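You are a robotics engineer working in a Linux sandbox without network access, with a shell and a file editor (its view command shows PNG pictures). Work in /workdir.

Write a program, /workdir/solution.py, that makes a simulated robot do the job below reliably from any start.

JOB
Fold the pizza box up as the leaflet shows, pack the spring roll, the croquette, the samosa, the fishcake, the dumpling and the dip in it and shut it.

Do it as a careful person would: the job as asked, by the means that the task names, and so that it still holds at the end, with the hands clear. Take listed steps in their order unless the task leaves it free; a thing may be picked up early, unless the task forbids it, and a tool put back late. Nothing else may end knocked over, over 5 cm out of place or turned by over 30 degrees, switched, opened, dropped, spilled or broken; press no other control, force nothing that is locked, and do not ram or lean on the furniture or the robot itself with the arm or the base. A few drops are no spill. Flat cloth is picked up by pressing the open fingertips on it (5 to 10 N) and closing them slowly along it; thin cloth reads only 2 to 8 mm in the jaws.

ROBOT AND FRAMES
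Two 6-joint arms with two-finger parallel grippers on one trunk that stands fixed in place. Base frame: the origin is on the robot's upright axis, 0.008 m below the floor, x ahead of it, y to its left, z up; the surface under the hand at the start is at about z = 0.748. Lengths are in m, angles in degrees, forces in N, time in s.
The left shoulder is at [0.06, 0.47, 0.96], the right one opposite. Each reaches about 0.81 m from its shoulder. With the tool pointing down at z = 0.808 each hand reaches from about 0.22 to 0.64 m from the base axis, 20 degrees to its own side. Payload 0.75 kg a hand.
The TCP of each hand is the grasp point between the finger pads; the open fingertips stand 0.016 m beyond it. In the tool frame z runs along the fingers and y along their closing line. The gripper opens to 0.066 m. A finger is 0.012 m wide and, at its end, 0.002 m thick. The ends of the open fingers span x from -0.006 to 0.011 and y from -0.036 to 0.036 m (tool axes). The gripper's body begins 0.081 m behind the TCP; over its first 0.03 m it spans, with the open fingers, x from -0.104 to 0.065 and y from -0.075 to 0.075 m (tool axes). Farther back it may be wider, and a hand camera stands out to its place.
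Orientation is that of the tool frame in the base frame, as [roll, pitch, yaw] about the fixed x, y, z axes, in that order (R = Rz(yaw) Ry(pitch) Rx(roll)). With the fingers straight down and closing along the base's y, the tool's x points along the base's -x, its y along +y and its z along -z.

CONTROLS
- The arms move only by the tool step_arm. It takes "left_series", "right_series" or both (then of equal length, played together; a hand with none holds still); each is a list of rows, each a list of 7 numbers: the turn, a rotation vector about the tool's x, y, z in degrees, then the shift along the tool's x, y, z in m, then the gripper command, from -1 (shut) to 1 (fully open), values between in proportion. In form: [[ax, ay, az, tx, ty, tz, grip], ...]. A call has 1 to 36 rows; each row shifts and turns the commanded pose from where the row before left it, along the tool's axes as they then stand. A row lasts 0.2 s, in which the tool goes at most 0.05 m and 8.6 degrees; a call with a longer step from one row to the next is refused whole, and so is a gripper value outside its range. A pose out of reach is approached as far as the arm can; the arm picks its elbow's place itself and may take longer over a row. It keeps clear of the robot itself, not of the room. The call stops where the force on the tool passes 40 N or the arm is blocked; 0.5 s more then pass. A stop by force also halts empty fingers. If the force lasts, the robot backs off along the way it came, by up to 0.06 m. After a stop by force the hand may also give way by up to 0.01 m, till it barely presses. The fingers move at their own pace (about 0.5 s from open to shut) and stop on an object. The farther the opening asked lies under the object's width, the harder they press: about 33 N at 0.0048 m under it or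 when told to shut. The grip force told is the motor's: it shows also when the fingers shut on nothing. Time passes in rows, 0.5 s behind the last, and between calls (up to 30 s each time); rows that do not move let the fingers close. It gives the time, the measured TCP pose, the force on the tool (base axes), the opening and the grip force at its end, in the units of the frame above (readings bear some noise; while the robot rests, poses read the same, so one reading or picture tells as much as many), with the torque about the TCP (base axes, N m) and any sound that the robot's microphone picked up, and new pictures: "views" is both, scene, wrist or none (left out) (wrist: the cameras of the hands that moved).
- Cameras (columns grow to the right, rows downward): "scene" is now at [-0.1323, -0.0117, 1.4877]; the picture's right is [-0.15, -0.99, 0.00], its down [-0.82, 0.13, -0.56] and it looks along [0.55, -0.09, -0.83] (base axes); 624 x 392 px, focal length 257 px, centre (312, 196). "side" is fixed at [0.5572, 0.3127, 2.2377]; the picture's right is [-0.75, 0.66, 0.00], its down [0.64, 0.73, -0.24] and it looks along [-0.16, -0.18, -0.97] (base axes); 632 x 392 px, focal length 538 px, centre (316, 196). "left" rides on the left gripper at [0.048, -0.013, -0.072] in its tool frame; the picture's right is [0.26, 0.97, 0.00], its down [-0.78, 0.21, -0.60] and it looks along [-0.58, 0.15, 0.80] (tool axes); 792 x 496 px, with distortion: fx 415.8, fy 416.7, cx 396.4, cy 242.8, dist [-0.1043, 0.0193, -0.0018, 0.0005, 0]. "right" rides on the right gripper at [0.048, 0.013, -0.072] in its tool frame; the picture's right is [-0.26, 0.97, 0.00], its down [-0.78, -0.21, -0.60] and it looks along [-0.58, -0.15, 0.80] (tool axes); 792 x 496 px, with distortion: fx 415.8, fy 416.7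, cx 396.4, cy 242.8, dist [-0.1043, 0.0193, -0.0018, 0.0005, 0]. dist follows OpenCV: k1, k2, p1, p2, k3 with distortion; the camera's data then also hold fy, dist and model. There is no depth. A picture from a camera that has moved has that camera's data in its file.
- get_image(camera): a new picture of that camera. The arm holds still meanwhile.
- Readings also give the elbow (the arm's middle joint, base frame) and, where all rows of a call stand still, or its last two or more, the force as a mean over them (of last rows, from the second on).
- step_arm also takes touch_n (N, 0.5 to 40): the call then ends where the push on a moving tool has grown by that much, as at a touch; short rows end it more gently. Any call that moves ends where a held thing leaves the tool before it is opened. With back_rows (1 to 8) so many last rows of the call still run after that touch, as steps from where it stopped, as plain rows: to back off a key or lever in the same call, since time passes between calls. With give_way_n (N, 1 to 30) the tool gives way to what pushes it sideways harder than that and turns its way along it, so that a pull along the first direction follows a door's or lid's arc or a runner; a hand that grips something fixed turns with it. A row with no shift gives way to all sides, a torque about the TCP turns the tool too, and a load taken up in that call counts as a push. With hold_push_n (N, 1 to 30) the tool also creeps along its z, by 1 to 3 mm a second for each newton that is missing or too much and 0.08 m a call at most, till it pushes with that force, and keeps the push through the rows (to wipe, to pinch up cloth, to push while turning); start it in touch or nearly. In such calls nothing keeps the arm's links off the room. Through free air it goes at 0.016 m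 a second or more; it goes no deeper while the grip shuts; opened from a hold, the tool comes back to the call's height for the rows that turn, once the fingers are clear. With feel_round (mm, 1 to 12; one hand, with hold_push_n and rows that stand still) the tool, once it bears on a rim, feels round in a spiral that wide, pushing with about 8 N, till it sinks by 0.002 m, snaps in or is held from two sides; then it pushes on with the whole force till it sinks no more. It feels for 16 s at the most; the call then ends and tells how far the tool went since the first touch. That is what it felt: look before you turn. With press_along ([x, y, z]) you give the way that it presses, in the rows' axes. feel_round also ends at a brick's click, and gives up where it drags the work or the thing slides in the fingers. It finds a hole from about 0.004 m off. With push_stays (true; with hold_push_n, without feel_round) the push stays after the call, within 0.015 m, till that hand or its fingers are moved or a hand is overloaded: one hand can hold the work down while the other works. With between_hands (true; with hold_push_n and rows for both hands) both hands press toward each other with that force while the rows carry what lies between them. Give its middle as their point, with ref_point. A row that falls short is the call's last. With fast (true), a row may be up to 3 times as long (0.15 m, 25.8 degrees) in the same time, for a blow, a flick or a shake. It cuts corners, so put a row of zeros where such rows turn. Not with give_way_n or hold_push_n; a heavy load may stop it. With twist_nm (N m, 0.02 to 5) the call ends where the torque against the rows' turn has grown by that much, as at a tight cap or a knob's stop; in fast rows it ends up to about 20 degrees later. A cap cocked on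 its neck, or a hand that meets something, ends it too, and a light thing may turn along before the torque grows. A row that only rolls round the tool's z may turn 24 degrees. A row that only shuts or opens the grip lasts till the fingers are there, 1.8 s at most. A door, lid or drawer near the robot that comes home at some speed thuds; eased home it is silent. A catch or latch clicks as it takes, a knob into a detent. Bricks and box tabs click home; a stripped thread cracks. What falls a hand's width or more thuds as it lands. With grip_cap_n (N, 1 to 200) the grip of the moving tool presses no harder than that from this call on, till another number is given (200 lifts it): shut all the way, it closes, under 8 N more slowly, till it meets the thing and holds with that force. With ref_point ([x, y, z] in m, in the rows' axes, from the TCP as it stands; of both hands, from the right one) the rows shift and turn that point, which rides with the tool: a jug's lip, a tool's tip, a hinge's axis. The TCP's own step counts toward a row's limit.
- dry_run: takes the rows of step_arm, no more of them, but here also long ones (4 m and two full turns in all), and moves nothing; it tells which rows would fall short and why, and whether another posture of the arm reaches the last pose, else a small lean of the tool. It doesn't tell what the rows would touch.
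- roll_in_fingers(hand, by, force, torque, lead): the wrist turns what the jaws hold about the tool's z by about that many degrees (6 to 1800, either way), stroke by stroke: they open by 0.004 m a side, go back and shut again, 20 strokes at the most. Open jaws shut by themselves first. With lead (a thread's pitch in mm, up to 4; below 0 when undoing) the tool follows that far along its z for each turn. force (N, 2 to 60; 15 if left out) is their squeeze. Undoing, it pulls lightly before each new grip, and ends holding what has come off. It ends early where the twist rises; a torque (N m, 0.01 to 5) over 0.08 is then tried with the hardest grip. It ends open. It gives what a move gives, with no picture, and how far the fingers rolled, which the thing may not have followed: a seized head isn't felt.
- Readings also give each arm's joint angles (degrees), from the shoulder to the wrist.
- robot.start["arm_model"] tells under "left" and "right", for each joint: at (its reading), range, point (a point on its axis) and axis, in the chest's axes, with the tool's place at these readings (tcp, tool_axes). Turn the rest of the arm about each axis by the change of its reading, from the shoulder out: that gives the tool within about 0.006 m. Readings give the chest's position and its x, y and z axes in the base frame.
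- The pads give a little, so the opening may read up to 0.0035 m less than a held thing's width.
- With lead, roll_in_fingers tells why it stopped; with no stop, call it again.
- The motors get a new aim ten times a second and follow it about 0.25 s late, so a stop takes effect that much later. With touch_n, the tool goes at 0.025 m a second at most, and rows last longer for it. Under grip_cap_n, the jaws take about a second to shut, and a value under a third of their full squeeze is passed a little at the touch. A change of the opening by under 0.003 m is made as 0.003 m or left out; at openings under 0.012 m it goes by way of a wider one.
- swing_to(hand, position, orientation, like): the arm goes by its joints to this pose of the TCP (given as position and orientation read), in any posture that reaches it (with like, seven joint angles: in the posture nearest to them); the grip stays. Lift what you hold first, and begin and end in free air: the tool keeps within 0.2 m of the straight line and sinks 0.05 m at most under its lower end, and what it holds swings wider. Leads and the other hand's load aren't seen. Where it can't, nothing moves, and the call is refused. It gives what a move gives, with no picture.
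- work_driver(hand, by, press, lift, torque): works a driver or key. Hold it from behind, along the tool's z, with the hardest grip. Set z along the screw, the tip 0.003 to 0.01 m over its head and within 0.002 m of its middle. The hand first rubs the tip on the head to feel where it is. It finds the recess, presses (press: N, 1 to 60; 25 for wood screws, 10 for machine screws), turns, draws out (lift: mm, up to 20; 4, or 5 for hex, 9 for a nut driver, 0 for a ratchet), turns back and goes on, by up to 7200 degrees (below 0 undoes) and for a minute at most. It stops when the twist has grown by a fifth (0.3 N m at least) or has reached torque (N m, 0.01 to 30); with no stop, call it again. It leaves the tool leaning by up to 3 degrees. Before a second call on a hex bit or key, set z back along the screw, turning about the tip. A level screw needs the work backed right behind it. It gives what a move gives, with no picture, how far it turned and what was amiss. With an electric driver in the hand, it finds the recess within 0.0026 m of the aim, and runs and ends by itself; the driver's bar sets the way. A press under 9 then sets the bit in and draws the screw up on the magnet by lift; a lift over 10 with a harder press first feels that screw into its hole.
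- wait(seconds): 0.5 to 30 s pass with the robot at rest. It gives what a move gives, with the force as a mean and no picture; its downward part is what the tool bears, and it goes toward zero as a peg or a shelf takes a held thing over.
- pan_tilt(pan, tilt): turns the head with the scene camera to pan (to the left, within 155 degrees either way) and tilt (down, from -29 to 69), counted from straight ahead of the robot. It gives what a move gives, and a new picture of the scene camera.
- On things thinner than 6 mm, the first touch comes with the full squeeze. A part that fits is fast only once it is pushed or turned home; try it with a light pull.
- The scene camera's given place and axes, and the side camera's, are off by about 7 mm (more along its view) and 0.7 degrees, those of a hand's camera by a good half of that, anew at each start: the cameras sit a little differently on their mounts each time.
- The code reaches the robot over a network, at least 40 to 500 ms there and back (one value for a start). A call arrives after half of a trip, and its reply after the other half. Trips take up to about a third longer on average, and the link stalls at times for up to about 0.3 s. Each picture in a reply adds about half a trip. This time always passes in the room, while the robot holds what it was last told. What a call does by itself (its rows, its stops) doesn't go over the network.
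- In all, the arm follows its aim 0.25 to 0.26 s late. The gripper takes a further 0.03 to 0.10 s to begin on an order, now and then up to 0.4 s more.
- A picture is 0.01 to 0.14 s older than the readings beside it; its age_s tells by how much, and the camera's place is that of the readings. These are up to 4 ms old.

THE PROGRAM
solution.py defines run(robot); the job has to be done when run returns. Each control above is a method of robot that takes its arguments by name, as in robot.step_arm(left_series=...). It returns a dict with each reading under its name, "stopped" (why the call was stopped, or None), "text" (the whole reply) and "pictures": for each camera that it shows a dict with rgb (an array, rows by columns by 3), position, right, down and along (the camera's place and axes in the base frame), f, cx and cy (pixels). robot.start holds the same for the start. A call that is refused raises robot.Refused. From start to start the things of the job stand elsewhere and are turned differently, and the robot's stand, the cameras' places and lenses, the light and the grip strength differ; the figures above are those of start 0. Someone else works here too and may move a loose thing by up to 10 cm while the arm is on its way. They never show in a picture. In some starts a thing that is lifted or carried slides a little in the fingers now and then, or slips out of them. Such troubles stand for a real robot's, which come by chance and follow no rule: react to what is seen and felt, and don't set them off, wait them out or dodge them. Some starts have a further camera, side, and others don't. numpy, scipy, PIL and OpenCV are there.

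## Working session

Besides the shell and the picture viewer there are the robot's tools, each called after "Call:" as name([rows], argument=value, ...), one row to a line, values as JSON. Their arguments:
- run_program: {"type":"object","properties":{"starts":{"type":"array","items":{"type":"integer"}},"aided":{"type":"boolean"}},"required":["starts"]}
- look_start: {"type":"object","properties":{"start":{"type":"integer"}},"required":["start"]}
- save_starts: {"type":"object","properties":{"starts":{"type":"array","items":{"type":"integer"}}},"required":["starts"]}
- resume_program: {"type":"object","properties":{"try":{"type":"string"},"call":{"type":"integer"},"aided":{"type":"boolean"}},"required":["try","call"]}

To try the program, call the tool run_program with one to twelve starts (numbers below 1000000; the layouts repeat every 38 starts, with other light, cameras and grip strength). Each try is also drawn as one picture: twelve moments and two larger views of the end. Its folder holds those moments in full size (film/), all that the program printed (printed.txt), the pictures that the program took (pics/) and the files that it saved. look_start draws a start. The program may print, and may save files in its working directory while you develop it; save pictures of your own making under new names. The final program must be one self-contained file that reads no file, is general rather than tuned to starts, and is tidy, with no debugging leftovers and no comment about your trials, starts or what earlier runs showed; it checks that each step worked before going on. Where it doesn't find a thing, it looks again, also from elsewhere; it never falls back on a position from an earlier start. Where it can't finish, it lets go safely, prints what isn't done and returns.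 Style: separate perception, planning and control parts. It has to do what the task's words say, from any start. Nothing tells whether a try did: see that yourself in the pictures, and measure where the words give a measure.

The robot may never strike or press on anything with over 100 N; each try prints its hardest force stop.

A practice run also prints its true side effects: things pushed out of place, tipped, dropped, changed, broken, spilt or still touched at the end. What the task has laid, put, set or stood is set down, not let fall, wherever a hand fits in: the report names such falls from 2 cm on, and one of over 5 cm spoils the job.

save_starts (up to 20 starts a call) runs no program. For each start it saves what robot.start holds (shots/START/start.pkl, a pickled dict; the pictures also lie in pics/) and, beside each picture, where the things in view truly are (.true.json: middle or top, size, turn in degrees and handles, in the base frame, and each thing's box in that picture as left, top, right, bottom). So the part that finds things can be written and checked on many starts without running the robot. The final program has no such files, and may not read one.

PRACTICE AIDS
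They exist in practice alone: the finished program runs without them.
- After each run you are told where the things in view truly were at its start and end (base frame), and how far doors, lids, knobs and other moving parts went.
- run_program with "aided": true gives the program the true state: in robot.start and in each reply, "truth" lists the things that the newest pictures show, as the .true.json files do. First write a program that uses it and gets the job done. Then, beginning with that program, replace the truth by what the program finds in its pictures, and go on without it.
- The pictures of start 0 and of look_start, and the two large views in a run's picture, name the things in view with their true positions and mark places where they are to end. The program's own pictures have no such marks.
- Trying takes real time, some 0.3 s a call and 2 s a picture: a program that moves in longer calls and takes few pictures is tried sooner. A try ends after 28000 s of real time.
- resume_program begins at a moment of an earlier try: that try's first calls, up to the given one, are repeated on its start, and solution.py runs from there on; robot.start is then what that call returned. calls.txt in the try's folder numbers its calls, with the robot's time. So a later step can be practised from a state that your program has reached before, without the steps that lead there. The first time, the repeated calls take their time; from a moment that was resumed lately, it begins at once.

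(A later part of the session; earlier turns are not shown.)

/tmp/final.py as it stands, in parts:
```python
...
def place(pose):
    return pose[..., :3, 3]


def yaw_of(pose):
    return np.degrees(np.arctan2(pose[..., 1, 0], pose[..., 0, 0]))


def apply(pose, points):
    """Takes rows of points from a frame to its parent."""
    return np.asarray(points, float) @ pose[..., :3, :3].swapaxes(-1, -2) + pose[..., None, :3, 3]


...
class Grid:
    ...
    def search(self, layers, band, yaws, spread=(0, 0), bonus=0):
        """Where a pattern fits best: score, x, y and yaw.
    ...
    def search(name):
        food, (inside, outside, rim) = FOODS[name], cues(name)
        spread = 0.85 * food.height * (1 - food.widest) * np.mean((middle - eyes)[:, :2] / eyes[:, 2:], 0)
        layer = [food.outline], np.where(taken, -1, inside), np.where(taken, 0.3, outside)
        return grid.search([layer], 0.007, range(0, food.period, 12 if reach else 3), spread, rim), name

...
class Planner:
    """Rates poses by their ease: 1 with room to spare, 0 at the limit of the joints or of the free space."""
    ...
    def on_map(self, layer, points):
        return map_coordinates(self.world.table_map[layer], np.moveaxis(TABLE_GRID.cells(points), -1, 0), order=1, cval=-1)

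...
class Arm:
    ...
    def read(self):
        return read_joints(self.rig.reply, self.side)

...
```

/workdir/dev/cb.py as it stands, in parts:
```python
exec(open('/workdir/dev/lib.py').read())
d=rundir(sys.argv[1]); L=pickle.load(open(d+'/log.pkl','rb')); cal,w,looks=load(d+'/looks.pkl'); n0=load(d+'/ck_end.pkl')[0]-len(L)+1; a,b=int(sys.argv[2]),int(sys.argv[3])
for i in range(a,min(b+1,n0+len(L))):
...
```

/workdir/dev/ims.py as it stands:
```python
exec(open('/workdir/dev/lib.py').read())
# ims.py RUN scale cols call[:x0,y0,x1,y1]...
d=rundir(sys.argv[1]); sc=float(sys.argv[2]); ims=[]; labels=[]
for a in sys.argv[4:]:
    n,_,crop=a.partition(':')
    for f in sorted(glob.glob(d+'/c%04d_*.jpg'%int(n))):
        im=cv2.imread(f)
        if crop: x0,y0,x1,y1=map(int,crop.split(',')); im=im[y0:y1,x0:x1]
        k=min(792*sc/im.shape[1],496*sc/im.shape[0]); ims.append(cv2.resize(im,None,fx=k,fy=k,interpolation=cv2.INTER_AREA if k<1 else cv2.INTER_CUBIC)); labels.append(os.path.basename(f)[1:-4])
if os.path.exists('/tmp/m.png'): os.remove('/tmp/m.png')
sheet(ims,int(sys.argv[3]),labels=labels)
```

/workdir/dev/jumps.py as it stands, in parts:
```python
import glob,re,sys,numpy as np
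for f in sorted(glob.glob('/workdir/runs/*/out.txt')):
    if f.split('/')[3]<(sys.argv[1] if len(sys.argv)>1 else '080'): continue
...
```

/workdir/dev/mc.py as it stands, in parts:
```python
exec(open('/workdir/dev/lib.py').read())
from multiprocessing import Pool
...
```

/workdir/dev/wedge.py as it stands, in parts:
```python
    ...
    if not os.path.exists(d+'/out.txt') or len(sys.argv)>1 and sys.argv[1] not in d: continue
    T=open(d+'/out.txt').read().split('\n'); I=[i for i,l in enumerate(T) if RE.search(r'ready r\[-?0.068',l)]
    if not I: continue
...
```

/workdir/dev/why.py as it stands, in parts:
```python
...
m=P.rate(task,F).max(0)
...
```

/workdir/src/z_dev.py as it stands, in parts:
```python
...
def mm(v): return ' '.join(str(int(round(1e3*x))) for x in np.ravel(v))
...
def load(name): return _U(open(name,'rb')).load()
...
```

```bash
cd /workdir; cat src/d_plan.py | sed -n '1,227p'
```

```text
# ===========================================================================
# Planning: hand poses against the box
# ===========================================================================
# A spin of 1 or -1 picks one of the two ways round that the hand can take the same grip.

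def pry_pose(name, along, skew, spin, box, inside, height, lean, gap):
    """One fingertip stands so far inside a crease; the other reaches out over the panel and is raised by the lean."""
    return (Box(box.frame).crease(name, 0) @ shift(-inside, along, height) @ turn(-Y, lean) @ turn(Z, skew) @ shift(gap / 2)
            @ axes(-Z, spin * Y))


def grip_pose(name, along, pitch, spin, box, angle, radius, back=0.0):
    """The jaws lie on both faces of a panel folded by the angle; the fingers point at the crease, less the pitch.

    Where a wing is folded far, the hand leans away from the lid to leave the inner finger room.
    """
    lean = np.interp(angle, (120, 165), (0, -18 * np.sign(along) * (name in WINGS)))
    return box.crease(name, angle) @ shift(radius, along) @ turn(X, lean) @ turn(Z, pitch) @ shift(back) @ axes(-X, spin * Y)


def poke_pose(x, roll, tilt, box, y, z, lean=0.0, offset=0.0):
    """The hand leans toward the front about a point of the box frame; the jaws' middle lies the offset behind it.

    The tilt is toward the near side.
    """
    return box.frame @ shift(x, y, z) @ turn(X, lean) @ shift(y=offset) @ turn(-Y, tilt) @ turn(Z, roll) @ DOWN


def lid_point(wall, lid, reach):
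    """y and z, in the box frame, of a point on the lid's outer face at a distance from its crease."""
    return place(BLANK.folded({"back wall": wall}).crease("lid", lid) @ shift(reach, 0, -CARD))[..., 1:].T


SIGHT = 18  # degrees off the fingers' direction at which a hand's camera has its clearest view


def viewpoint(target, heading, tilt, distance):
    """Hand pose from which its camera looks at the target."""
    return (shift(*target) @ turn(Z, heading) @ turn(-Y, tilt + SIGHT) @ shift(z=distance) @ turn(Y, SIGHT) @ DOWN
            @ shift(*-place(CAMERA_MOUNT["left"]) * (1, 0, 1)))


def rest_poses(side, target):
    """Hand poses out of the other arm's way, with the target in sight."""
    spots = SHOULDER[side] + np.array([(0.23, -0.04, 0.08), (0.21, -0.04, 0.17), (0.16, 0.13, 0.17)]) * (1, SIGN[side], 1)
    x, y, z = (target - spots - 0.09 * Z).T
    heading, tilt = np.degrees([np.arctan2(y, x), np.arctan2(np.hypot(x, y), -z)])
    return flat_pose(*spots.T, heading) @ turn(-Y, np.clip(tilt - SIGHT, 0, 35)) @ DOWN


def survey_poses(side, variant):
    spots = {"left": [(0.36, 0.19, -8, 25), (0.3, 0.2, 0, 0), (0.34, 0.28, 60, 0), (0.3, 0.42, 0, 0), (0.34, 0.45, -90, 0)],
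             "right": [(0.26, -0.16, 0, 0), (0.29, -0.35, 40, 0), (0.39, -0.36, 90, 0)]}
    x, y, yaw, tilt = np.transpose(spots[side])
    return flat_pose(x, y, 1.04 + 0.012 * variant, yaw + 6 * variant) @ turn(-Y, tilt) @ DOWN


# ===========================================================================
# Planning: the ways in which each piece of work can be done
# ===========================================================================
# A task is a list of options. An option is a tuple of ways that are all needed, the working hand's first.

BLANK = Box(SAME)
TRAY = BLANK.folded(dict.fromkeys(SIDES + EARS + FRONT, 90))
OVERFOLD = dict.fromkeys(SIDES, 141) | dict.fromkeys(EARS, 160) | dict.fromkeys(WINGS, 172)
SIDE_GRIP = 0.019  # how near to a side's crease the fingertips have to be for the jaws to bend it


def pressed(side, poses, share=1.0):
    """Where the command of a hand lies that bears down at these poses: the farther out, the softer is the arm."""
    reach = np.linalg.norm((place(poses) - SHOULDER[side])[..., :2], axis=-1)
    return shift(z=-np.interp(reach, (0.2, 0.48), (0.001, 0.02)) * share) @ poses


class Way:
    """One hand's part in a task.

    It has a pose function and, in the box frame, key poses (the first in free air), how hard it bears down at each,
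    points that the card sweeps, points that need the table under them, and how far the work may shove the box along x.
    A hand that holds the box still does so at the second key pose, pressing down with some newtons.
    """

    def __init__(self, side, pose, keys, gap, cost=0.0, sweep=(), footing=(), press=0, shove=0.0, bearing=0.0):
        self.side, self.pose, self.keys, self.gap, self.cost, self.press = side, pose, np.array(keys), gap, cost, press
        self.sweep, self.footing = np.reshape(sweep, (-1, 3)), np.reshape(footing, (-1, 3))
        self.shove, self.bearing = shove, bearing


def sweep_of(box, name, angles):
    """Points that the card passes through as a crease is folded."""
    return np.vstack([apply(box.folded({name: np.array(angles)}).panel_frame(part), at_height(PANELS[part].outline, 0))
                      .reshape(-1, 3) for part in carried_by([name])])


def side_by_side(works, holds):
    """Those pairs of a working and a holding way whose hands keep clear of each other."""
    def apart(work, hold):
        spans = hand_balls(work.keys, work.gap)[:, :, None] - hand_balls(hold.keys[1], hold.gap)
        return (np.linalg.norm(spans, axis=-1) - HAND_BALLS[:, 3] - HAND_BALLS[:, 3:]).min()

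    return [(work, hold) for work, hold in product(works, holds) if work.side != hold.side and apart(work, hold) > 0.015]


@cache
def pry_task(name, alongs=(0, -0.04, 0.04, -0.07, 0.07), skew=0):
    options = []
    for side, along, spin in product(HANDS, alongs, (1, -1)):
        pose = partial(pry_pose, name, along, skew, spin)
        keys = [pose(BLANK, *key, FULL_GAP) for key in
                ((-0.02, 0.095, -8), (0.012, 0.05, -5), (0.012, 0.004, -5), (0.012, 0, 0), (0.012, 0, 30))]
        pin = place(pose(BLANK, 0.012, 0, 0, 0))
        options.append((Way(side, pose, keys, FULL_GAP, 2 * abs(along), sweep_of(BLANK, name, [30]), pin,
                            shove=0.009 * (name == "near side"), bearing=(0, 0, 0.4, 1, 1)),))
    return options


def ear_root_task(ear):
    """Ways to pry a side up at the root of an ear, whose raised edge gives the finger a better hold.

    The hand stands askew, so that its other finger keeps out of the slit beside the ear.
    """
    side = PANELS[ear].parent
    end = PANELS[ear].crease[:3, 0] @ PANELS[side].crease[:3, 1]
    return pry_task(side, (0.1 * end,), 9 * end)


@cache
def ear_lift_task(side):
    return [lift + pry for ear in EARS if PANELS[ear].parent == side
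            for lift, pry in product(pry_task(ear, (0,)), ear_root_task(ear))]


@cache
def side_fold_task(name):
    options = []
    for side, along, pitch, spin in product(HANDS, (0, -0.05, 0.05), (0, -20, 20), (1, -1)):
        pose = partial(grip_pose, name, along, pitch, spin)
        keys = [*shift(0.015 * SIGN[name.split()[0]]) @ pose(BLANK, 90, [0.075, SIDE_GRIP]),
                *pose(BLANK, [85, 110, OVERFOLD[name]], SIDE_GRIP)]
        options.append((Way(side, pose, keys, FULL_GAP, abs(along) + abs(pitch) / 200),))
    return options


@cache
def carry_ways(name):
    ways = []
    for side, along, pitch, spin in product(HANDS, (0, -0.05, 0.05), (0, -30, 30), (1, -1)):
        pose = partial(grip_pose, name, along, pitch, spin)
        ways.append(Way(side, pose, pose(BLANK, 88, 0.025, [0.055, 0]), 0.045, abs(along) + abs(pitch) / 300))
    return ways


@cache
def pin_ways():
    """Ways to hold the blank still by pressing on a part that lies flat."""
    ways = []
    for side, y, lean in (("right", -0.125, 50), ("right", -0.135, 30), ("right", -0.19, 45), ("right", -0.2, 25),
                          ("left", 0.2, -25), ("left", 0.3, 0)):
        for x, roll in product((-0.07, 0, 0.07), (0, 90, 180, 270)):
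            pose = partial(poke_pose, x, roll, 0, y=y, lean=lean)
            ways.append(Way(side, pose, pose(BLANK, z=[0.05, CARD, -0.01]), 0.0, footing=(x, y, 0), press=8))
    return ways


def twist_ways(box, name, start, sides, radius, height, slants):
    """Ways to grip an upright panel from above, at a height over the middle of its crease, and turn it."""
    up = PANELS[name].crease[:3, 1] @ PANELS[PANELS[name].parent].crease[:3, 0]
    ways = []
    for side, (rank, slant), spin in product(sides, enumerate(slants), (1, -1)):
        pose = partial(grip_pose, name, up * height, up * (90 - slant), spin, radius=radius)
        keys = [pose(box, start, back=0.045), *pose(box, np.linspace(start, OVERFOLD[name], 7))]
        ways.append(Way(side, pose, keys, 0.035 if name in WINGS else 0.045, rank / 20))
    return ways


@cache
def ear_task(name, start=0):
    return side_by_side(twist_ways(TRAY, name, start, HANDS, 0.04, 0.005, [0]), pin_ways())


def poke_ways(side, xs, rolls, keys, gap, sweep=(), footing=(), tilts=(0,)):
    ways = []
    for x, roll, tilt in product(xs, rolls, tilts):
        pose = partial(poke_pose, x, roll, tilt)
        ways.append(Way(side, pose, [pose(BLANK, *key) for key in keys], gap, 2 * abs(x - xs[0]) + abs(tilt) / 80, sweep, footing))
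    return ways


@cache
def slide_ways(xs=(0, -0.04, 0.04), y=0.07, z=CARD / 2):
    """Ways to press on the box at a spot with the open fingers, which touch it at the second key pose."""
    keys = [(y, z + 0.07), (y, z), (y, z - 0.01)]
    return [way for side in HANDS
            for way in poke_ways(side, xs, (0, 180), keys, FULL_GAP, footing=(-0.04, y + 0.03, 0), tilts=(0, 25))]


STANDING = 50  # the angle from which a side can be gripped from above


def standing_sides(box):
    return [name for name in SIDES if box.angles[name] > STANDING]


def moving_ways(box):
    """Groups of ways to move the box: taking it by a side, clear of the lid, or, till the ears are in, pressing on it."""
    lid = [solid for name, solid in zip(PANELS, box.placed(SAME).solids) if name in carried_by(["lid"])]
    carries = [way for name in standing_sides(box) for way in carry_ways(name)
               if min((solid.distance(hand_balls(way.keys, way.gap)) - HAND_BALLS[:, 3]).min() for solid in lid) > 0.01]
    slides = slide_ways() if max(box.angles[ear] for ear in EARS) < STANDING else []
    return [ways for ways in (carries, slides) if ways]


def hold_ways(side, name, ys, pitches, press):
    """Ways to hold the tray down by a side, the hand leaning toward the front by the pitch."""
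    ways, s = [], SIGN[name.split()[0]]
    for y, pitch, spin in product(ys, pitches, (1, -1)):
        pose = partial(grip_pose, name, y * s, -pitch * s, spin)
        keys = [*pose(BLANK, 90, 0.03, [0.08, 0]), pose(BLANK, 90, 0.015)]
        ways.append(Way(side, pose, keys, 0.04, abs(y - ys[0]) + abs(pitch - pitches[0]) / 200,
                        footing=(s * HALF_WIDTH, y, 0), press=press))
    return ways


WALL_TOP_EDGE = -0.1003  # y of the crease above the inner wall


@cache
```

```bash
cd /workdir; cat src/d_plan.py | sed -n '260,620p'
```

```text
BACK_WALL_PUSH = [(0.138, 0.005, -48), (0.137, 0.02, -48), (0.123, 0.032, -48), (0.11, 0.036, -48)]


def back_wall_ways(wall, lid, flap, xs=(0, -0.05, 0.05), more_keys=()):
    keys = [*behind_lid(wall, lid, flap), *BACK_WALL_PUSH, *more_keys]
    return poke_ways("left", xs, (0, 180), keys[:1] + keys[1:11:3] + keys[11:], 0.0,
                     sweep_of(TRAY.folded({"back wall": wall, "lid flap": flap}), "lid", np.linspace(lid, 90 - wall, 8)))


@cache
def back_wall_task(wall=0, lid=0, flap=0):
    return list(product(back_wall_ways(wall, lid, flap), tray_ways()))


@cache
def wing_task(name, wall=35, lid=5, start=0):
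    return list(product(twist_ways(lid_at(TRAY, wall, lid), name, start, ["left"], 0.037, 0.054, (15, 10, 5, 0, -10)),
                        tray_ways()))


FLAP_FOLD = [(18, 22, 90), (18, 22, 125), (18, 22, 90), (25, 33, 78)]  # angles of back wall, lid and flap


@cache
def flap_task(wall=35, lid=5, flap=0):
    wall, lid, flap = np.transpose([(wall, lid, flap)] * 2 + FLAP_FOLD + FLAP_FOLD[-1:])
    works = []
    for along, pitch, spin in product((0, -0.04, 0.04), (0, -15, 15), (1, -1)):
        pose = partial(grip_pose, "lid flap", along, pitch, spin, radius=0.025)
        keys = pose(lid_at(TRAY, wall, lid), flap, back=np.r_[0.045, np.zeros(len(flap) - 2), 0.045])
        works.append(Way("left", pose, keys, 0.05, 2 * abs(along) + abs(pitch) / 150))
    return list(product(works, tray_ways()))


LID_PUSH = [(0.123, 0.034, -70), (0.11, 0.036, -68), (0.11, 0.036, -36), (0.11, 0.036, -34)]  # the lower of the open fingers
BOX_STOP = [(-0.135, 0.1, 50), (-0.122, 0.042, 50), (-0.112, 0.042, 50)]
FLAP_TUCK = [(58, 25, 0.062), (74, 25, 0.062), (75, 32, 0.036), (83.5, 33, 0.03), (84, 15, 0.032), (84.5, 15, 0.06)]
LID_HOME = (90, 20, 0.06)


def tuck_key(lid, lean, gap, reach=0.172):
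    """One fingertip lies on the lid, at that angle, near its edge; the other hangs over the edge, before the flap."""
    return *lid_point(90, lid, reach), lean, -gap / 2


@cache
def closing_task(wall=30, lid=5, flap=75):
    """The left hand pushes the lid over from behind while the right one stops the box and then tucks the flap in."""
    pushes = back_wall_ways(wall, lid, flap, [0], [(*key, -FULL_GAP / 2) for key in LID_PUSH])
    tucks = [tuck_key(*key) for key in (*FLAP_TUCK, LID_HOME)]
    return list(product(pushes, poke_ways("right", [0], (0, 180), BOX_STOP + tucks, 0.0)))


@cache
def lid_press_task():
    return [(way,) for way in poke_ways("right", [0], (0, 180), [tuck_key(*FLAP_TUCK[0]), tuck_key(*LID_HOME)], FULL_GAP)]


@cache
def reach_task(slot):
    """The right hand, which can get at the foods, gets to a place in the box."""
    poses = [flat_pose(*slot, [0.08, 0.01], yaw) @ turn(-Y, 25) @ DOWN for yaw in (60, 90, 120)]
    return [(Way("right", None, keys, 0.05),) for keys in poses]


def folds_left(box):
    """The folding tasks that the box still needs, in their order."""
    needs = [(task(name), name, angle) for name in SIDES
             for task, angle in ((ear_lift_task, 7), (pry_task, STANDING), (side_fold_task, 68))]
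    needs += [(ear_task(name), name, 60) for name in EARS]
    needs += [(front_task(), "front wall", 70), (back_wall_task(), "lid", 15)]
    needs += [(wing_task(name), name, 60) for name in WINGS] + [(flap_task(), "lid flap", 60)]
    return [task for task, name, angle in needs if box.angles[name] < angle]


# ===========================================================================
# Planning: choosing ways, places for the box and routes for the arms
# ===========================================================================

def joint_margin(q):
    return np.minimum(q - JOINT_LOW, JOINT_HIGH - q).min(-1)


def joint_line(start, goal):
    return np.linspace(start, goal, int(np.max(abs(goal - start) / (3.5, 3.5, 5, 6, 6, 6))) + 2)[1:]


def between_arms(balls, other_balls):
    spans = cdist(balls.reshape(-1, 3), other_balls).reshape(*balls.shape[:-1], len(other_balls))
    return ((spans - BALL_RADII).min(-1) - BALL_RADII).min(-1)


EASILY, BARELY = 0.12, -0.15  # merits that will do: as a rule, and where there is no better place


class Planner:
    """Rates poses by their ease: 1 with room to spare, 0 at the limit of the joints or of the free space."""

    def __init__(self, world, calibration):
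        self.world, self.calibration = world, calibration

    def things(self):
        """What stands on the table besides the box, each with the distance to keep from it."""
        world = self.world
        return [(LEAFLET.at(world.leaflet), 0.015), (BOARD.at(world.board), 0.004)] + [
            (FOOD_SOLIDS[name].at(frame), 0.006) for name, frame in world.foods.items()]

    @staticmethod
    def clearance(balls, things):
        """How much room an arm has to spare; its upper arm may come near the robot's body."""
        lower = len(BALL_RADII) - len(LINK_SHARES)
        spare = [(solid.distance(balls) - BALL_RADII).min(-1) - margin for solid, margin in things]
        spare += [(solid.distance(balls) - BALL_RADII)[..., :lower].min(-1) - 0.016 for solid in ROBOT_BODY]
        return np.min(spare, axis=0)

    def ease(self, side, poses, gap, things):
        q = joints_for(side, poses)
        balls = arm_balls(side, q, gap)
        lowest = (balls[..., 2] - BALL_RADII)[..., 2 * len(FINGER_BALLS):].min(-1)
        room = np.minimum(self.clearance(balls, things), lowest - np.minimum(self.world.table_height, poses[..., 2, 3]))
        return np.minimum(np.minimum(joint_margin(q - self.calibration.offsets[side]) / 10, 1), room / 0.02)

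    def on_map(self, layer, points):
        return map_coordinates(self.world.table_map[layer], np.moveaxis(TABLE_GRID.cells(points), -1, 0), order=1, cval=-1)

    def lid_overhangs(self, frames):
        middle = place(self.world.box.placed(frames).crease("lid", 0) @ shift(PANELS["lid"].width / 2))
        return self.world.box.angles["back wall"] < 10 and self.on_map(0, middle).min() < 0

    def card_room(self, points):
        """How far the card is from touching something."""
        solids = [*ROBOT_BODY, LEAFLET.at(self.world.leaflet), BOARD.at(self.world.board @ shift(z=0.02))]
        return np.min([solid.distance(points).min(-1) for solid in solids], axis=0)

    def shove_ease(self, shove, frames):
        """Want of room beyond the box speaks against a place, but does not rule it out."""
        corners = sweep_of(self.world.box.placed(SAME), "floor", [0])
        room = self.card_room(apply(frames, corners[corners[:, 0] > HALF_WIDTH] + shove * X))
        return np.maximum((room - 0.004) / 0.015, 0.9 * BARELY)

    def way_ease(self, way, frames):
        poses = pressed(way.side, frames[:, None] @ way.keys, way.bearing)
        q = joints_for(way.side, poses)
        # The wrist must not come straight between two key poses either.
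        least_bend = np.minimum(q[:, 1:, 4], q[:, :-1, 4]) * np.cos(np.radians(np.diff(q[..., 3]) / 2))
        margins = np.hstack([joint_margin(q - self.calibration.offsets[way.side]), least_bend - JOINT_LOW[4]])
        ease = np.minimum(margins.min(1) / 10, 1)
        ease[abs(np.diff(q, axis=1)).max((1, 2)) > 170] = -1
        able = ease > BARELY
        if able.any():
            poses = poses[able]
            limits = [self.ease(way.side, poses, way.gap, self.things()).min(1)]
            limits += list((self.on_map(0, apply(frames[able], way.footing)).T - 0.006) / 0.02)
            if len(way.sweep):
                limits.append((self.card_room(apply(frames[able], way.sweep)) - 0.004) / 0.015)
            ease[able] = np.min(limits, axis=0)
        return ease

    def rate(self, task, frames):
        """The merit of each option with the box at each frame; it is negative where the option can't be done."""
        ways = set().union(*task)
        shove = max(way.shove for way in ways)
        most = self.shove_ease(shove, frames) if shove else 1
        eases = {way: np.minimum(self.way_ease(way, frames), most) for way in ways}
        return np.array([np.min([eases[way] for way in option], axis=0) * (1 - sum(way.cost for way in option))
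                         for option in task])

    def choose(self, task, held=None, least=EASILY):
        """The best option with the box where it is, if possible one that keeps the held way; None without any."""
        merits = self.rate(task, self.world.box.frame[None])[:, 0]
        best = np.argmax(merits + [held in option and merit > 0.2 for option, merit in zip(task, merits)])
        return task[best] if merits[best] > least else None

    def most_lean(self, way, inside):
        """How far a prying hand can lean; the wrist's roll has to allow somewhat more."""
        leans = np.arange(24, 44, 2)
        poses = pressed(way.side, way.pose(self.world.box, inside, 0, leans, 0.056))
        rolls = np.unwrap(joints_for(way.side, poses)[:, 5], period=360)
        able = (self.ease(way.side, poses[:-2], FULL_GAP, self.things()) > 0) & (abs(rolls[2:]) < 178)
        return max(leans[:-2][able], default=22)

    def sides_in_order(self):
        """The side that is begun or easier to get at comes first; the far one if the blank has to be moved anyway."""
        def readiness(name):
            merits = [self.rate(task(name), box.frame[None]).max() for task in (ear_lift_task, pry_task)]
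            has_place = len(self.good_places([ear_lift_task(name)], 0.0125, BARELY, False)) > 0
            return box.angles[name] // 7 + max(min(merits), (EASILY + 0.01 * (name == "far side")) * has_place)

        box = self.world.box
        return sorted(SIDES, key=readiness, reverse=True)

    def box_room(self, frames):
        """How much room the box has to spare at each frame, both to other things and on the table."""
        box = self.world.box.placed(SAME)
        rim = np.flatnonzero(RIM_PARTS < len(PANELS))[::4]
        outline = np.vstack([moved(box.frames[RIM_PARTS[rim]], RIM_POINTS[rim]), sweep_of(box, "floor", [0])])
        outline = apply(frames, outline[(abs(outline[:, 0]) > 0.09) | (abs(outline[:, 1]) > 0.1)])
        floor = apply(frames, at_height(0.8 * PANELS["floor"].outline, 0))
        return np.min([self.card_room(outline) - 0.012, self.on_map(1, outline).min(-1) - 0.012,
                       self.on_map(0, floor).min(-1), self.on_map(0, moved(frames, box.centre_of_mass)) - 0.05], axis=0)

    def place_scores(self, tasks, frames, least):
        """A place has to serve the first task, and is the better the more of the following ones it serves too."""
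        room, scores = self.box_room(frames), 0
        merit = np.where(room > 0, 0.5 + room / 0.02, 0.1 + room / 0.04)
        for rank, task in enumerate(tasks):
            able = merit > least
            if able.any():
                merit[able] = np.minimum(merit[able], self.rate(task, frames[able]).max(0))
            scores += np.where(merit > least, np.minimum(merit, 0.7) * (1 if rank else 3), 0 if rank else -np.inf)
        return scores

    def good_places(self, tasks, spacing, least, may_turn):
        """Steps in x, y and yaw to places for the tasks, the best and nearest first."""
        now = self.world.box.frame
        yaws = np.arange(-64, 49, spacing * 640) if may_turn else yaw_of(now)
        x, y, yaw = np.reshape(np.meshgrid(np.arange(0.25, 0.6, spacing), np.arange(-0.1, 0.5, 0.0125), yaws), (3, -1))
        frames = flat_pose(x, y, now[2, 3], yaw)
        steps = np.column_stack([x - now[0, 3], y - now[1, 3], yaw - yaw_of(now)])
        scores = -2 * np.hypot(steps[:, 0], steps[:, 1]) - abs(steps[:, 2]) / 200
        scores += np.concatenate([self.place_scores(tasks, frames[i:i + 1000], least) for i in range(0, len(frames), 1000)])
        return steps[np.argsort(-scores)[:min(np.isfinite(scores).sum(), 100)]]

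    def box_paths(self, steps, may_turn):
        """The box's frames on ways by one of the steps that keep it off other things: plain ways first, then winding ones."""
        def frames(dx, dy, turned):
            return shift(dx, dy) @ self.world.box.frame @ turn(Z, turned)

        def winding(bends, step):
            waves = np.sin(np.pi * np.outer((1, 2, 3), even))
            return frames(*step[:, None] * even + np.diag([0.01, 0.01, 2 * may_turn]) @ bends.reshape(3, 3) @ waves)

        def strain(bends, step):
            return np.r_[np.minimum(self.box_room(winding(bends, step)) - 0.002, 0) / 0.0003, bends]

        even = np.linspace(0, 1, 11)
        early, late = np.minimum(2 * even, 1), np.maximum(2 * even - 1, 0)
        for step, timing in product(steps, [(even, even, even), *product((late, early), (early, late), (even, early, late))]):
            path = frames(*step[:, None] * timing)
            room = self.box_room(path)
            if room.min() > min(room[0], room[-1], -0.002) - 0.002:
                yield path
        for step in steps[:10]:
            path = winding(least_squares(strain, np.zeros(9), args=[step], max_nfev=15).x, step)
            if self.box_room(path).min() > -0.007:
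                dbg('winding path') #DBG
                yield path

    def find_move(self, tasks):
        """The way to move the box to a good place for the tasks, or else part of the way there, and its frames as it goes."""
        best_way, best_path = None, self.world.box.frame[None]
        for (spacing, least), ways in product([(0.0125, EASILY), (0.00625, BARELY)], moving_ways(self.world.box)):
            may_turn = ways != slide_ways()
            for path in self.box_paths(self.good_places(tasks, spacing, least + 0.1, may_turn), may_turn):
                merits = np.minimum.accumulate(self.rate([(way,) for way in ways], path), axis=1)
                reached = np.sum(merits.max(0) > least)
                if reached > len(best_path):
                    best_way, best_path = ways[merits[:, reached - 1].argmax()], path[:reached]
                if reached == len(path):
                    return best_way, best_path
        return best_way, best_path

    def route(self, side, start, goal, gap, other_balls):
        """Joint angles from start to goal that keep the arm clear of everything."""
        table = Solid(np.array([[0, 0, 1, -self.world.table_height]]))
        things = [(solid, 0) for solid in [table, *self.world.box.solids, *[solid for solid, _ in self.things()]]]

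        def room(q):
            balls = arm_balls(side, q, gap)
            return np.minimum(self.clearance(balls, things), between_arms(balls, other_balls))

        if room(joint_line(start, goal)).min() > 0.03:
            return joint_line(start, goal)
        ends = np.array([start, goal])
        hands, least_room = forward(side, ends), min(0.004, *room(ends)) - 0.003
        away = shift(*0.1 * unit((place(hands) - place(self.world.box.frame)) * (1, 1, 0)).T)
        raised = [*shift(z=[0.03, 0.07, 0.12, 0.2, 0.3])[:, None] @ hands, *shift(z=[0.02, 0.2])[:, None] @ away @ hands,
                  hands @ shift(z=-0.07)]
        raised = joints_for(side, np.concatenate(raised))
        drawn_in = [np.r_[q[0], bend, q[3:]] for q in ends for bend in ((-20, 90), (-10, 60), (-25, 120))]
        nodes = np.vstack([ends, raised[joint_margin(raised) > 0], drawn_in])
        costs = np.zeros((len(nodes), len(nodes)))
        for i, j in combinations(range(len(nodes)), 2):
            rooms = room(joint_line(nodes[i], nodes[j]))
            if rooms.min() > least_room:
                costs[i, j] = np.sum(1 + (np.maximum(0.04 - rooms, 0) / 0.012) ** 4)
        _, toward_goal = shortest_path(costs, directed=False, indices=1, return_predecessors=True)
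        if toward_goal[0] < 0:
            raise Setback(f"the {side} arm has no free route")
        path, node = [], 0
        while node != 1:
            path += list(joint_line(nodes[node], nodes[toward_goal[node]]))
            node = toward_goal[node]
        return path

    def rest_pose(self, side):
        poses = rest_poses(side, place(self.world.box.frame))
        things = self.things() + [(solid, 0.01) for solid in self.world.box.solids]
        return poses[np.minimum(self.ease(side, poses, FULL_GAP, things), 0.5).argmax()]

    def viewpoints(self, side, other_balls, targets, distance, tilts):
        """Joint angles at which a hand's camera looks at one of the targets from free space."""
        heading, tilt = np.reshape(np.meshgrid(np.arange(0, 360, 30), tilts), (2, -1))
        poses = np.concatenate([viewpoint(target, heading, tilt, distance) for target in targets])
        things = self.things() + [(solid, 0.02) for solid in self.world.box.solids]
        q = joints_for(side, poses)
        return q[(self.ease(side, poses, FULL_GAP, things) > 0.9) & (between_arms(arm_balls(side, q, FULL_GAP), other_balls) > 0.04)]


def most_varied(stances, taken, count):
    """Picks joint angles that differ as much as can be from those taken and from each other."""
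    picked = []
    while len(picked) < min(count, len(stances)):
        weights = np.array([1.5, 1.5, 1, 1.5, 1.5, 0.5])
        picked.append(stances[cdist(stances * weights, (taken + picked) * weights).min(1).argmax()])
    return picked
```

```bash
cd /workdir; cat dev/why.py dev/mc.py | head -90; cat > /tmp/foot.py <<'E'
exec(open('/workdir/dev/lib.py').read())
import re
for d in sorted(glob.glob('/workdir/runs/10[4678]_start*')):
    try:
        t=open(d+'/out.txt').read(); m=re.search(r'\[(\d+)\] ready r\[(-?0.068)',t)
        if not m: continue
        cal,w,looks=load(d+'/looks.pkl'); n=int(m[1]); x=-float(m[2])
        F=[l['result'][0] for l in looks if l['n']<=n and l['result']][-1]
        P=Planner(w,cal)
        print(d[-14:],mm(place(F)[:2]),round(yaw_of(F)),x,'footing',mm(P.on_map(0,apply(F,[(x,-0.1,0),(0,-0.1,0)]))),'tries',len(re.findall(r'ready r\[-?0.068',t)))
    except Exception as e: print(d,repr(e)[:80])
E
OMP_NUM_THREADS=1 python /tmp/foot.py
```

```text
exec(open('/workdir/dev/lib.py').read())
d=rundir(sys.argv[1]); n,b=load(d+'/ck_end.pkl'); w=b.world; P=Planner(w,b.rig.calibration); task=eval(sys.argv[2])
now=w.box.frame; print('now',mm(place(now)),yaw_of(now),'room',P.box_room(now[None]))
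for ways in moving_ways(w.box): print('ways',len(ways),P.rate([(x,) for x in ways],now[None]).max())
x,y,yaw=np.reshape(np.meshgrid(np.arange(0.25,0.6,0.00625),np.arange(-0.1,0.5,0.0125),np.arange(-64,49,4)),(3,-1)); F=flat_pose(x,y,now[2,3],yaw)
room=np.concatenate([P.box_room(F[i:i+1000]) for i in range(0,len(F),1000)]); ok=room>-0.012; F=F[ok]; room=room[ok]; print(ok.sum(),(room>0).sum())
m=P.rate(task,F).max(0)
for lim in 0,-0.004,-0.008,-0.012:
    i=np.where(room>lim,m,-9).argsort()[::-1][:3]
    print(lim,*['[%s y%d m%.2f r%.1f]'%(mm(place(F[j])[:2]),round(yaw_of(F[j])),m[j],room[j]*1e3) for j in i])
exec(open('/workdir/dev/lib.py').read())
from multiprocessing import Pool
DR=pickle.load(open('/workdir/dev/drift.pkl','rb'))
def one(arg):
    d,seed=arg; h=(None,0.729,0.750,0.738)[seed%4]; rng=np.random.default_rng(seed+1000*int(d.split('start')[1])); n,b=load(d+'/ck_0.pkl'); w=b.world; P=Planner(w,b.rig.calibration); t0=time.time(); s=int(d.split('start')[1])
    if h:
        T=shift(z=h-w.table_height); w.box=w.box.placed(T@w.box.frame); w.board=T@w.board; w.leaflet=T@w.leaflet; w.foods={k:T@v for k,v in w.foods.items()}
    g=w.table_map[0]>0; be=(np.cumsum(g,0)==0)&g.any(0); m=(w.table_map[1]>0)|(distance_transform_edt(~be)*.004<.025); w.table_map[1]=(distance_transform_edt(m)-distance_transform_edt(~m))*.004
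    out=['%s L%d #%d: '%(d.split('/')[-1].replace('start',''),s%38,seed)]
    def drift(k):
        v=DR.get(k)
        if v:
            x,y,a=v[rng.integers(len(v))]; F=w.box.frame@flat_pose(x,y,0,a); w.update_box(w.box.placed(F))
    def move(tasks):
        way,path=P.find_move(tasks)
        if way is None: out.append('<none>'); return False
        w.update_box(w.box.placed(path[-1]@flat_pose(*rng.normal(0,0.003,2),0,rng.normal(0,0.8)))); out.append(' %s%s,%d] '%('SLIDE[' if way in slide_ways() else '[',mm(place(path[-1])[:2]/10).replace(' ',','),round(yaw_of(path[-1])))); return True
    def ready(t,n):
        least=EASILY
        for i in range(6):
            o=P.choose(t,None,least)
            if o: m=P.rate(t,w.box.frame[None]).max(); out.append(n+(str(int(m*10)) if m<0.2 else '')); return o
            if not move([t,*folds_left(w.box)]) and least==BARELY: break
            least=BARELY
        raise Setback(n)
    try:
        w.board_home=w.board; w.failed_grips={n:[] for n in FOODS}; sh=shove_aside(P)
        if sh: out.append('SHOVE(%s %s %ds) '%(sh.side[0],mm(place(sh.goal)-place(w.board)),time.time()-t0)); w.update_board(sh.goal)
        for name in P.sides_in_order():
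            c=name[0]; o=ready(ear_lift_task(name),c); ear=o[0].pose.args[0]; drift((short(ear),'pry')); w.box=w.box.folded({ear:21})
            for a in [2]*rng.choice([0,0,1,1,2,3])+[13]: ready(ear_root_task(ear),'r'); drift((c+'sroot','pry')); w.box=w.box.folded({name:a})
            for a in [[30,60],[30,60],[20,35,60],[18,25,45,60]][rng.integers(4)]: ready(pry_task(name),'p'); drift((c+'s','pry')); w.box=w.box.folded({name:a})
            for a in [[83],[83],[83],[65,83]][rng.integers(4)]: ready(side_fold_task(name),'o'); drift(('ns','fold')); w.box=w.box.folded({name:a,ear:0})
        for e in EARS: ready(ear_task(e),'e'); drift((short(e),'fold')); w.box=w.box.folded({e:90})
        ready(front_task(),'R'); w.box=w.box.folded(dict.fromkeys(FRONT+SIDES,90)); drift(('nsroot','pry'))
        ready(back_wall_task(),'L'); w.box=w.box.folded({'back wall':35,'lid':5})
        for n in WINGS: ready(wing_task(n,35,5),'w'); w.box=w.box.folded({n:90})
        ready(flap_task(35,5),'f'); w.box=w.box.folded({'back wall':30,'lid':10,'lid flap':75})
        move([closing_task(30,10,75)]+[reach_task(f.slot) for f in reversed(FOODS.values())]); out.append('{')
        for name in FOODS:
            for k in range(3):
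                st=stage_toward(P,name); w.foods[name]=st.goal; out.append(st.side[0])
                if FoodPlanner(P,name).is_home(): break
                out.append('>')
        out.append('}'); ready(closing_task(30,10,75),'C'); w.box=w.box.folded(dict.fromkeys(LID,90))
        for _ in attempts(lambda: w.astray(w.board)<IN_PLACE,'board',5):
            if sh:=shove_back(P): out.append(' BACK(%s %s)'%(sh.side[0],mm(place(sh.goal)-place(w.board)))); w.update_board(sh.goal)
            else: way,path=clearing_move(P); out.append(' CLEAR(%s %s)'%(wayname(way),mm(place(path[-1])[:2]))); w.update_box(w.box.placed(path[-1]))
    except Setback as e: out.append(' FAIL %s'%e); dump('/tmp/mc_%d_%d.pkl'%(s,seed),(w,b.rig.calibration))
    return ''.join(out)+' %ds'%(time.time()-t0)
if __name__=='__main__':
    ds={int(d.split('start')[1].split('/')[0]):os.path.dirname(d) for d in sorted(glob.glob('/workdir/runs/*/ck_0.pkl')) if d.split('/')[3]>'085'}
    U={}
    for s,d in ds.items():
        F=load(d+'/ck_0.pkl')[1].box.frame; k=next((k for k in U if k[0]==s%38 and np.hypot(k[1]-F[0,3],k[2]-F[1,3])<0.02),(s%38,F[0,3],F[1,3])); U[k]=s
    S=[int(a) for a in sys.argv[2:]] or [s for s in U.values() if s not in (81,91,96,129,271,395)]
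    a,b=map(int,sys.argv[1].split(':'))
    for r in Pool(2).imap(one,[(ds[s],k) for k in range(a,b) for s in sorted(S,key=lambda s:s%38)]): print(r,flush=True)
s/104_start439 400 225 -1 0.068 footing 267 199 tries 1
s/104_start440 396 288 -9 0.068 footing 171 104 tries 1
s/104_start441 423 238 0 0.068 footing 211 145 tries 1
s/104_start442 385 231 0 0.068 footing 219 151 tries 1
s/104_start443 380 208 0 0.068 footing 253 185 tries 1
s/104_start444 395 211 -1 0.068 footing 210 142 tries 1
s/104_start445 351 261 8 0.068 footing 303 235 tries 1
s/104_start446 403 224 1 0.068 footing 192 124 tries 1
s/104_start447 411 220 -1 0.068 footing 202 134 tries 1
s/104_start448 359 217 1 0.068 footing 264 196 tries 1
s/104_start449 374 267 -2 0.068 footing 209 142 tries 1
s/104_start450 376 201 0 0.068 footing 252 185 tries 1
ns/107_start15 502 184 -40 0.068 footing 193 125 tries 1
s/107_start167 501 184 -40 0.068 footing 197 129 tries 2
s/107_start205 501 195 -40 0.068 footing 188 121 tries 1
s/107_start210 339 288 -16 -0.068 footing 37 97 tries 1
s/107_start243 488 227 -55 -0.068 footing 6 62 tries 1
/107_start3896 380 286 -8 0.068 footing 166 100 tries 1
s/107_start395 502 186 -39 0.068 footing 193 125 tries 5
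ns/107_start96 342 287 -16 -0.068 footing 41 102 tries 1
s/108_start271 329 15 -15 -0.068 footing 46 90 tries 8
s/108_start281 492 193 -31 0.068 footing 203 137 tries 1
s/108_start433 381 228 3 0.068 footing 267 199 tries 1
s/108_start463 369 274 0 0.068 footing 249 181 tries 1
s/108_start464 386 223 4 0.068 footing 192 124 tries 1
s/108_start465 368 209 0 0.068 footing 267 199 tries 1
s/108_start466 356 297 0 0.068 footing 259 191 tries 1
s/108_start467 422 220 -7 0.068 footing 226 159 tries 1
s/108_start468 378 274 1 0.068 footing 215 147 tries 1
ns/108_start81 327 37 -16 -0.068 footing 34 95 tries 1
ns/108_start91 499 197 -39 0.068 footing 184 116 tries 1
ns/108_start96 340 287 -16 -0.068 footing 39 101 tries 1
```

```bash
cd /workdir; rm -f /tmp/m.png; python dev/ims.py 108_271 0.8 3 685:280,60,480,260 690 691 1150 1151 1152:280,60,480,260; ls runs/108_start271/film; grep -c . runs/108_start271/printed.txt; tail -5 runs/108_start271/printed.txt
```

```text
00_0s.png
01_2017s.png
02_2895s.png
03_3463s.png
04_3752s.png
05_4045s.png
06_4189s.png
07_4460s.png
08_4534s.png
09_4714s.png
10_4798s.png
11_4928s.png
9
Trying to roll the front wall over: the box was not seen clearly
Trying to roll the front wall over: the box was not seen clearly
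Trying to roll the front wall over: a pose is out of the left arm's reach
Trying to roll the front wall over: the tabs of the front wall do not click in
Trying to roll the front wall over: the tabs of the front wall do not click in
```

View /tmp/m.png

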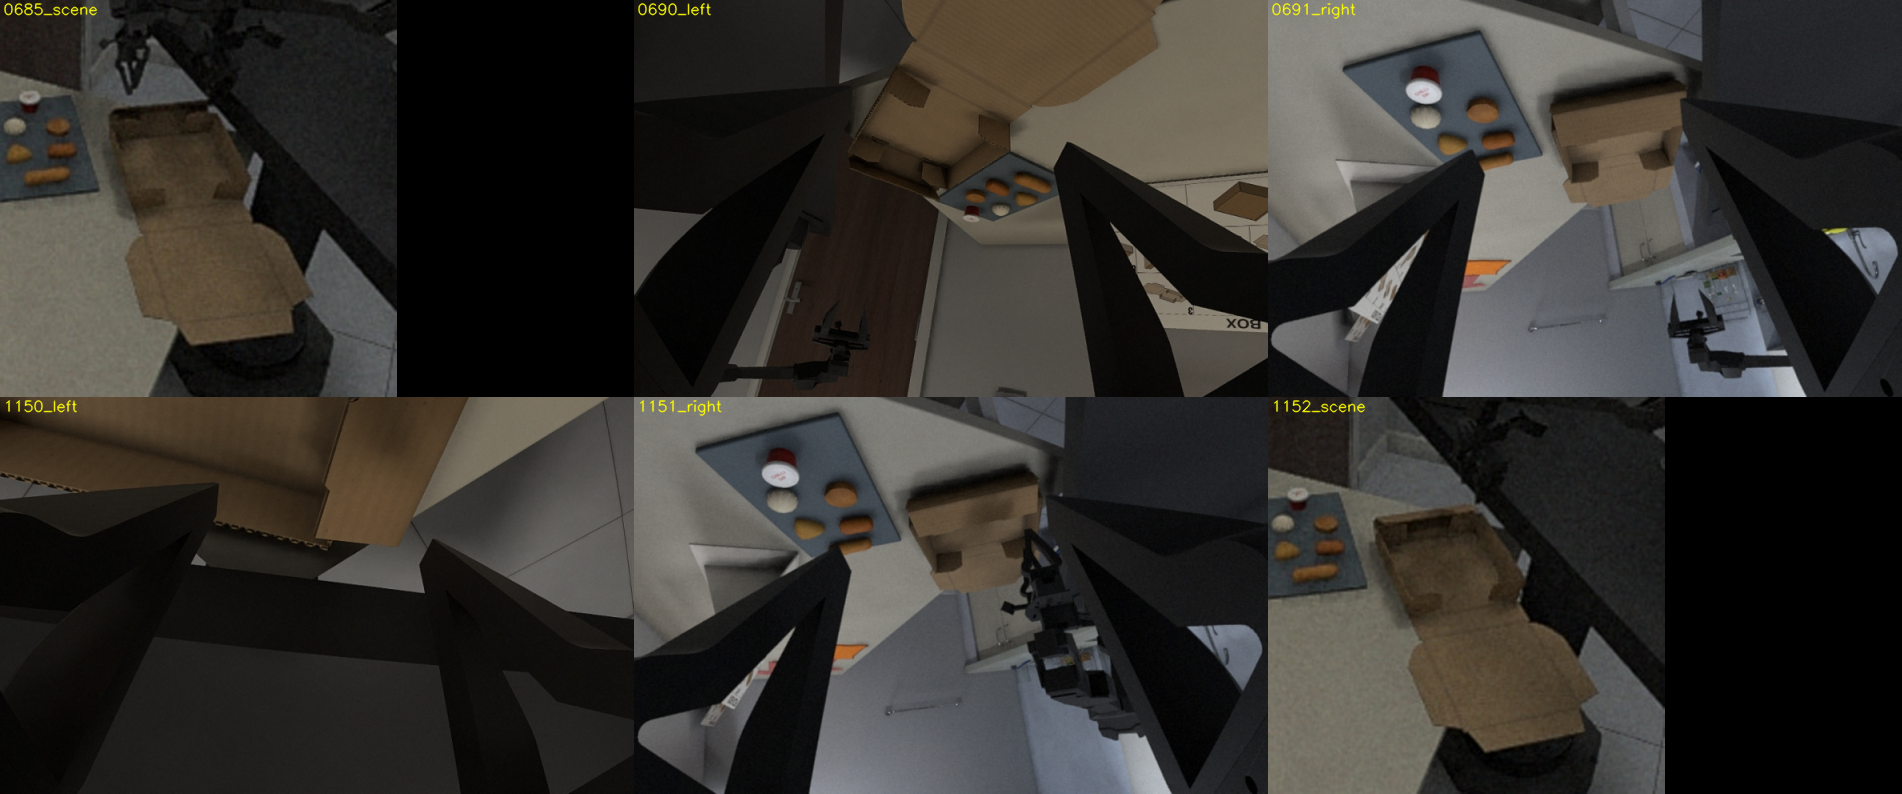

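```bash
cd /workdir; grep -n "def map_table" -B2 -A48 src/c_see.py; grep -n "TABLE_GRID" src/*.py | head; grep -n "class Grid" -A22 src/c_see.py src/a_geom.py src/b_model.py; ls dev; grep -n "ROBOT_BODY" -A4 src/b_model.py | head -20
```

```text
222-
223-
224:def map_table(views, world):
225-    """For each cell, how far it lies within the table, and how far from the other things that lie there."""
226-    def depth_within(mask):
227-        return (distance_transform_edt(mask) - distance_transform_edt(~mask)) * TABLE_GRID.cell
228-
229-    def smoothed(mask):
230-        return cv2.medianBlur(np.uint8(mask), 7) > 0
231-
232-    colours = TABLE_GRID.colours(views, world.table_height, [LEAFLET.at(world.leaflet)])
233-    known = (TABLE_GRID.covered(world.box.frame, BLANK_OUTLINES) | TABLE_GRID.covered(world.board, [BOARD_OUTLINE])
234-             | TABLE_GRID.covered(world.leaflet, [rectangle(0.12, 0.23) + (0.1, 0)]))
235-    gaudy = smoothed((warmth(colours) > 0.6) | (colours[..., 0] > 1.3 * colours[..., 1])) & (depth_within(known) < -0.03)
236-    pieces, _ = label(smoothed(known | ((warmth(colours) > -0.09) & (colours[..., 0] > 0.45))) & ~gaudy)
237-    ground = pieces == pieces[tuple(TABLE_GRID.cells(place(world.box.frame)).astype(int))]
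238-    ground &= filled([np.argwhere(ground & (depth_within(known) < -0.012))], ground.shape)  # the blank may overhang
239-    by_near_edge = depth_within((np.cumsum(ground, 0) == 0) & ground.any(0)) > -0.025
240-    return np.array([depth_within(ground), depth_within((ground | by_near_edge) & ~gaudy)])
241-
242-
243-def roundness(colours, radius):
244-    """How well the edges at the radius (in cells) round each cell follow a circle, from -1 to 1."""
245-    def twice_turned(vectors, faint):
246-        return vectors ** 2 / (abs(vectors) ** 2 + faint ** 2)
247-
248-    down, across = np.gradient(cv2.GaussianBlur(np.log(colours[..., 1]), (0, 0), 0.8))
249-    edges = twice_turned(np.nan_to_num(down + 1j * across), 0.012)
250-    steps = np.arange(-int(radius) - 2, int(radius) + 3)
251-    spokes = steps[:, None] + 1j * steps
252-    ring = np.maximum(2 - abs(abs(spokes) - radius), 0)
253-    return fftconvolve(edges, twice_turned(spokes.conj(), 0.1) * ring / ring.sum(), "same").real
254-
255-
256-def food_cues(colours, food, cell):
257-    """Maps of what speaks for the food's inside, for its surroundings and, as white hardly stands out, for its rim."""
258-    warm, red = warmth(colours), np.log(colours[..., 0] / colours[..., 1])
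259-    if food.tint[0] > CARD_WARMTH:
260-        kind = np.minimum(likeness(warm, 1.2, 0.62), likeness(red / np.maximum(warm, 0.1), 0.37, 0.2))
261-        hue = likeness(red / np.maximum(warm, 0.1), food.tint[1] / food.tint[0], 0.08)
262-        return np.minimum(kind, 0.75 + 0.25 * hue), -kind, np.zeros(kind.shape)
263-    kind = np.minimum(likeness(warm, 0, 0.28), likeness(colours[..., 0], 1.4, 0.9))
264-    hue = likeness(2 * red - warm, 2 * food.tint[1] - food.tint[0], 0.1)
265-    return np.minimum(kind, 0.75 + 0.25 * hue), 0.3 * (kind < 0), roundness(colours, food.outline.max() / cell) - 0.6
266-
267-
268-def find_foods(views, names, middle, reach, height, solids=()):
269-    """Finds those of the foods that stand at the given height within reach of a place; their frames by name."""
270-    grid = Grid(middle[:2] - reach - 0.05, middle[:2] + reach + 0.05, 0.0015)
271-    taken, found = np.zeros(grid.xy.shape[:2], bool), {}
272-    eyes = np.array([place(view.eye) - height * Z for view in views])
src/c_see.py:176:TABLE_GRID = Grid((0.0, -0.7), (1.0, 0.95), 0.004)
src/c_see.py:185:        away = distance_transform_edt(~TABLE_GRID.covered(world.box.frame, BLANK_OUTLINES)) * TABLE_GRID.cell
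src/c_see.py:186:        points = at_height(TABLE_GRID.xy[(away > 0.012) & (away < 0.04)], world.table_height)
src/c_see.py:196:    score, x, y, yaw = TABLE_GRID.search(layers, 0.028, yaws, bonus=-1.0 * taken)
src/c_see.py:204:    colours = TABLE_GRID.colours(views, table_height + 0.005)
src/c_see.py:212:    card = likeness(warmth(TABLE_GRID.colours(views, table_height + 0.005)), CARD_WARMTH + 0.06, 0.22)
src/c_see.py:217:        warm = warmth(TABLE_GRID.colours(views, table_height + middle[2]))
src/c_see.py:220:                            TABLE_GRID.covered(box, [np.vstack(BLANK_OUTLINES)]))
src/c_see.py:227:        return (distance_transform_edt(mask) - distance_transform_edt(~mask)) * TABLE_GRID.cell
src/c_see.py:232:    colours = TABLE_GRID.colours(views, world.table_height, [LEAFLET.at(world.leaflet)])
src/c_see.py:114:class Grid:
src/c_see.py-115-    """Level cells over a part of the table."""
src/c_see.py-116-
src/c_see.py-117-    def __init__(self, low, high, cell):
src/c_see.py-118-        self.low, self.cell = np.asarray(low, float), cell
src/c_see.py-119-        self.xy = np.stack(np.meshgrid(*[np.arange(a, b, cell) for a, b in zip(low, high)], indexing="ij"), -1)
src/c_see.py-120-
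src/c_see.py-121-    def cells(self, points):
src/c_see.py-122-        return (points[..., :2] - self.low) / self.cell
src/c_see.py-123-
src/c_see.py-124-    def covered(self, frame, outlines):
src/c_see.py-125-        return filled([self.cells(apply(frame, at_height(outline, 0))) for outline in outlines], self.xy.shape[:2])
src/c_see.py-126-
src/c_see.py-127-    def colours(self, views, z, solids=()):
src/c_see.py-128-        """The median of what the views show at the height z; NaN where none shows it."""
src/c_see.py-129-        points = at_height(self.xy.reshape(-1, 2), z)
src/c_see.py-130-        layers = []
src/c_see.py-131-        for view in views:
src/c_see.py-132-            pixels = view.project(points, view.eye)
src/c_see.py-133-            pixels[depth_behind([*ROBOT_BODY, *solids], place(view.eye), points) < 0] = -9
src/c_see.py-134-            layers.append(view.colours(pixels.reshape(self.xy.shape)))
src/c_see.py-135-        layers = np.array(layers)
src/c_see.py-136-        order = np.argsort(layers.sum(-1, keepdims=True), 0)
avg.png
base0.py
cal.pkl
camlib.py
cb.py
cl.py
cmd.py
curve.py
depth.py
drift.pkl
drift.py
dry.py
ed.py
end.py
fin.py
fit0.py
fit1.py
fit2.py
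fl.py
fp.py
fric.py
ftest.py
geo.py
ident.py
ident2.py
ident3.py
ident4.py
ident5.py
ident6.py
ims.py
jumps.py
lay.py
lclr.py
leaf.py
leaf2.py
leaf3.py
lib.py
lk.py
lmove.py
m_survey.py
mc.py
notes.py
orthos.py
picks.py
reg.py
reg2.py
replay.py
routes.py
sg.py
sides.py
sim.py
stands.py
stops.py
tips.py
tips2.py
tm.py
wedge.py
why.py
why2.py
why3.py
worlds.py
37:ROBOT_BODY = [PLATFORM] + [Solid.prism(circle(radius, 8) + SHOULDER[side][:2], 0.8, top)
38-                           for side in HANDS for radius, top in ((0.105, 0.9), (0.06, 1.0))]
39-
40-
41-def arm_chain(side, q):
```

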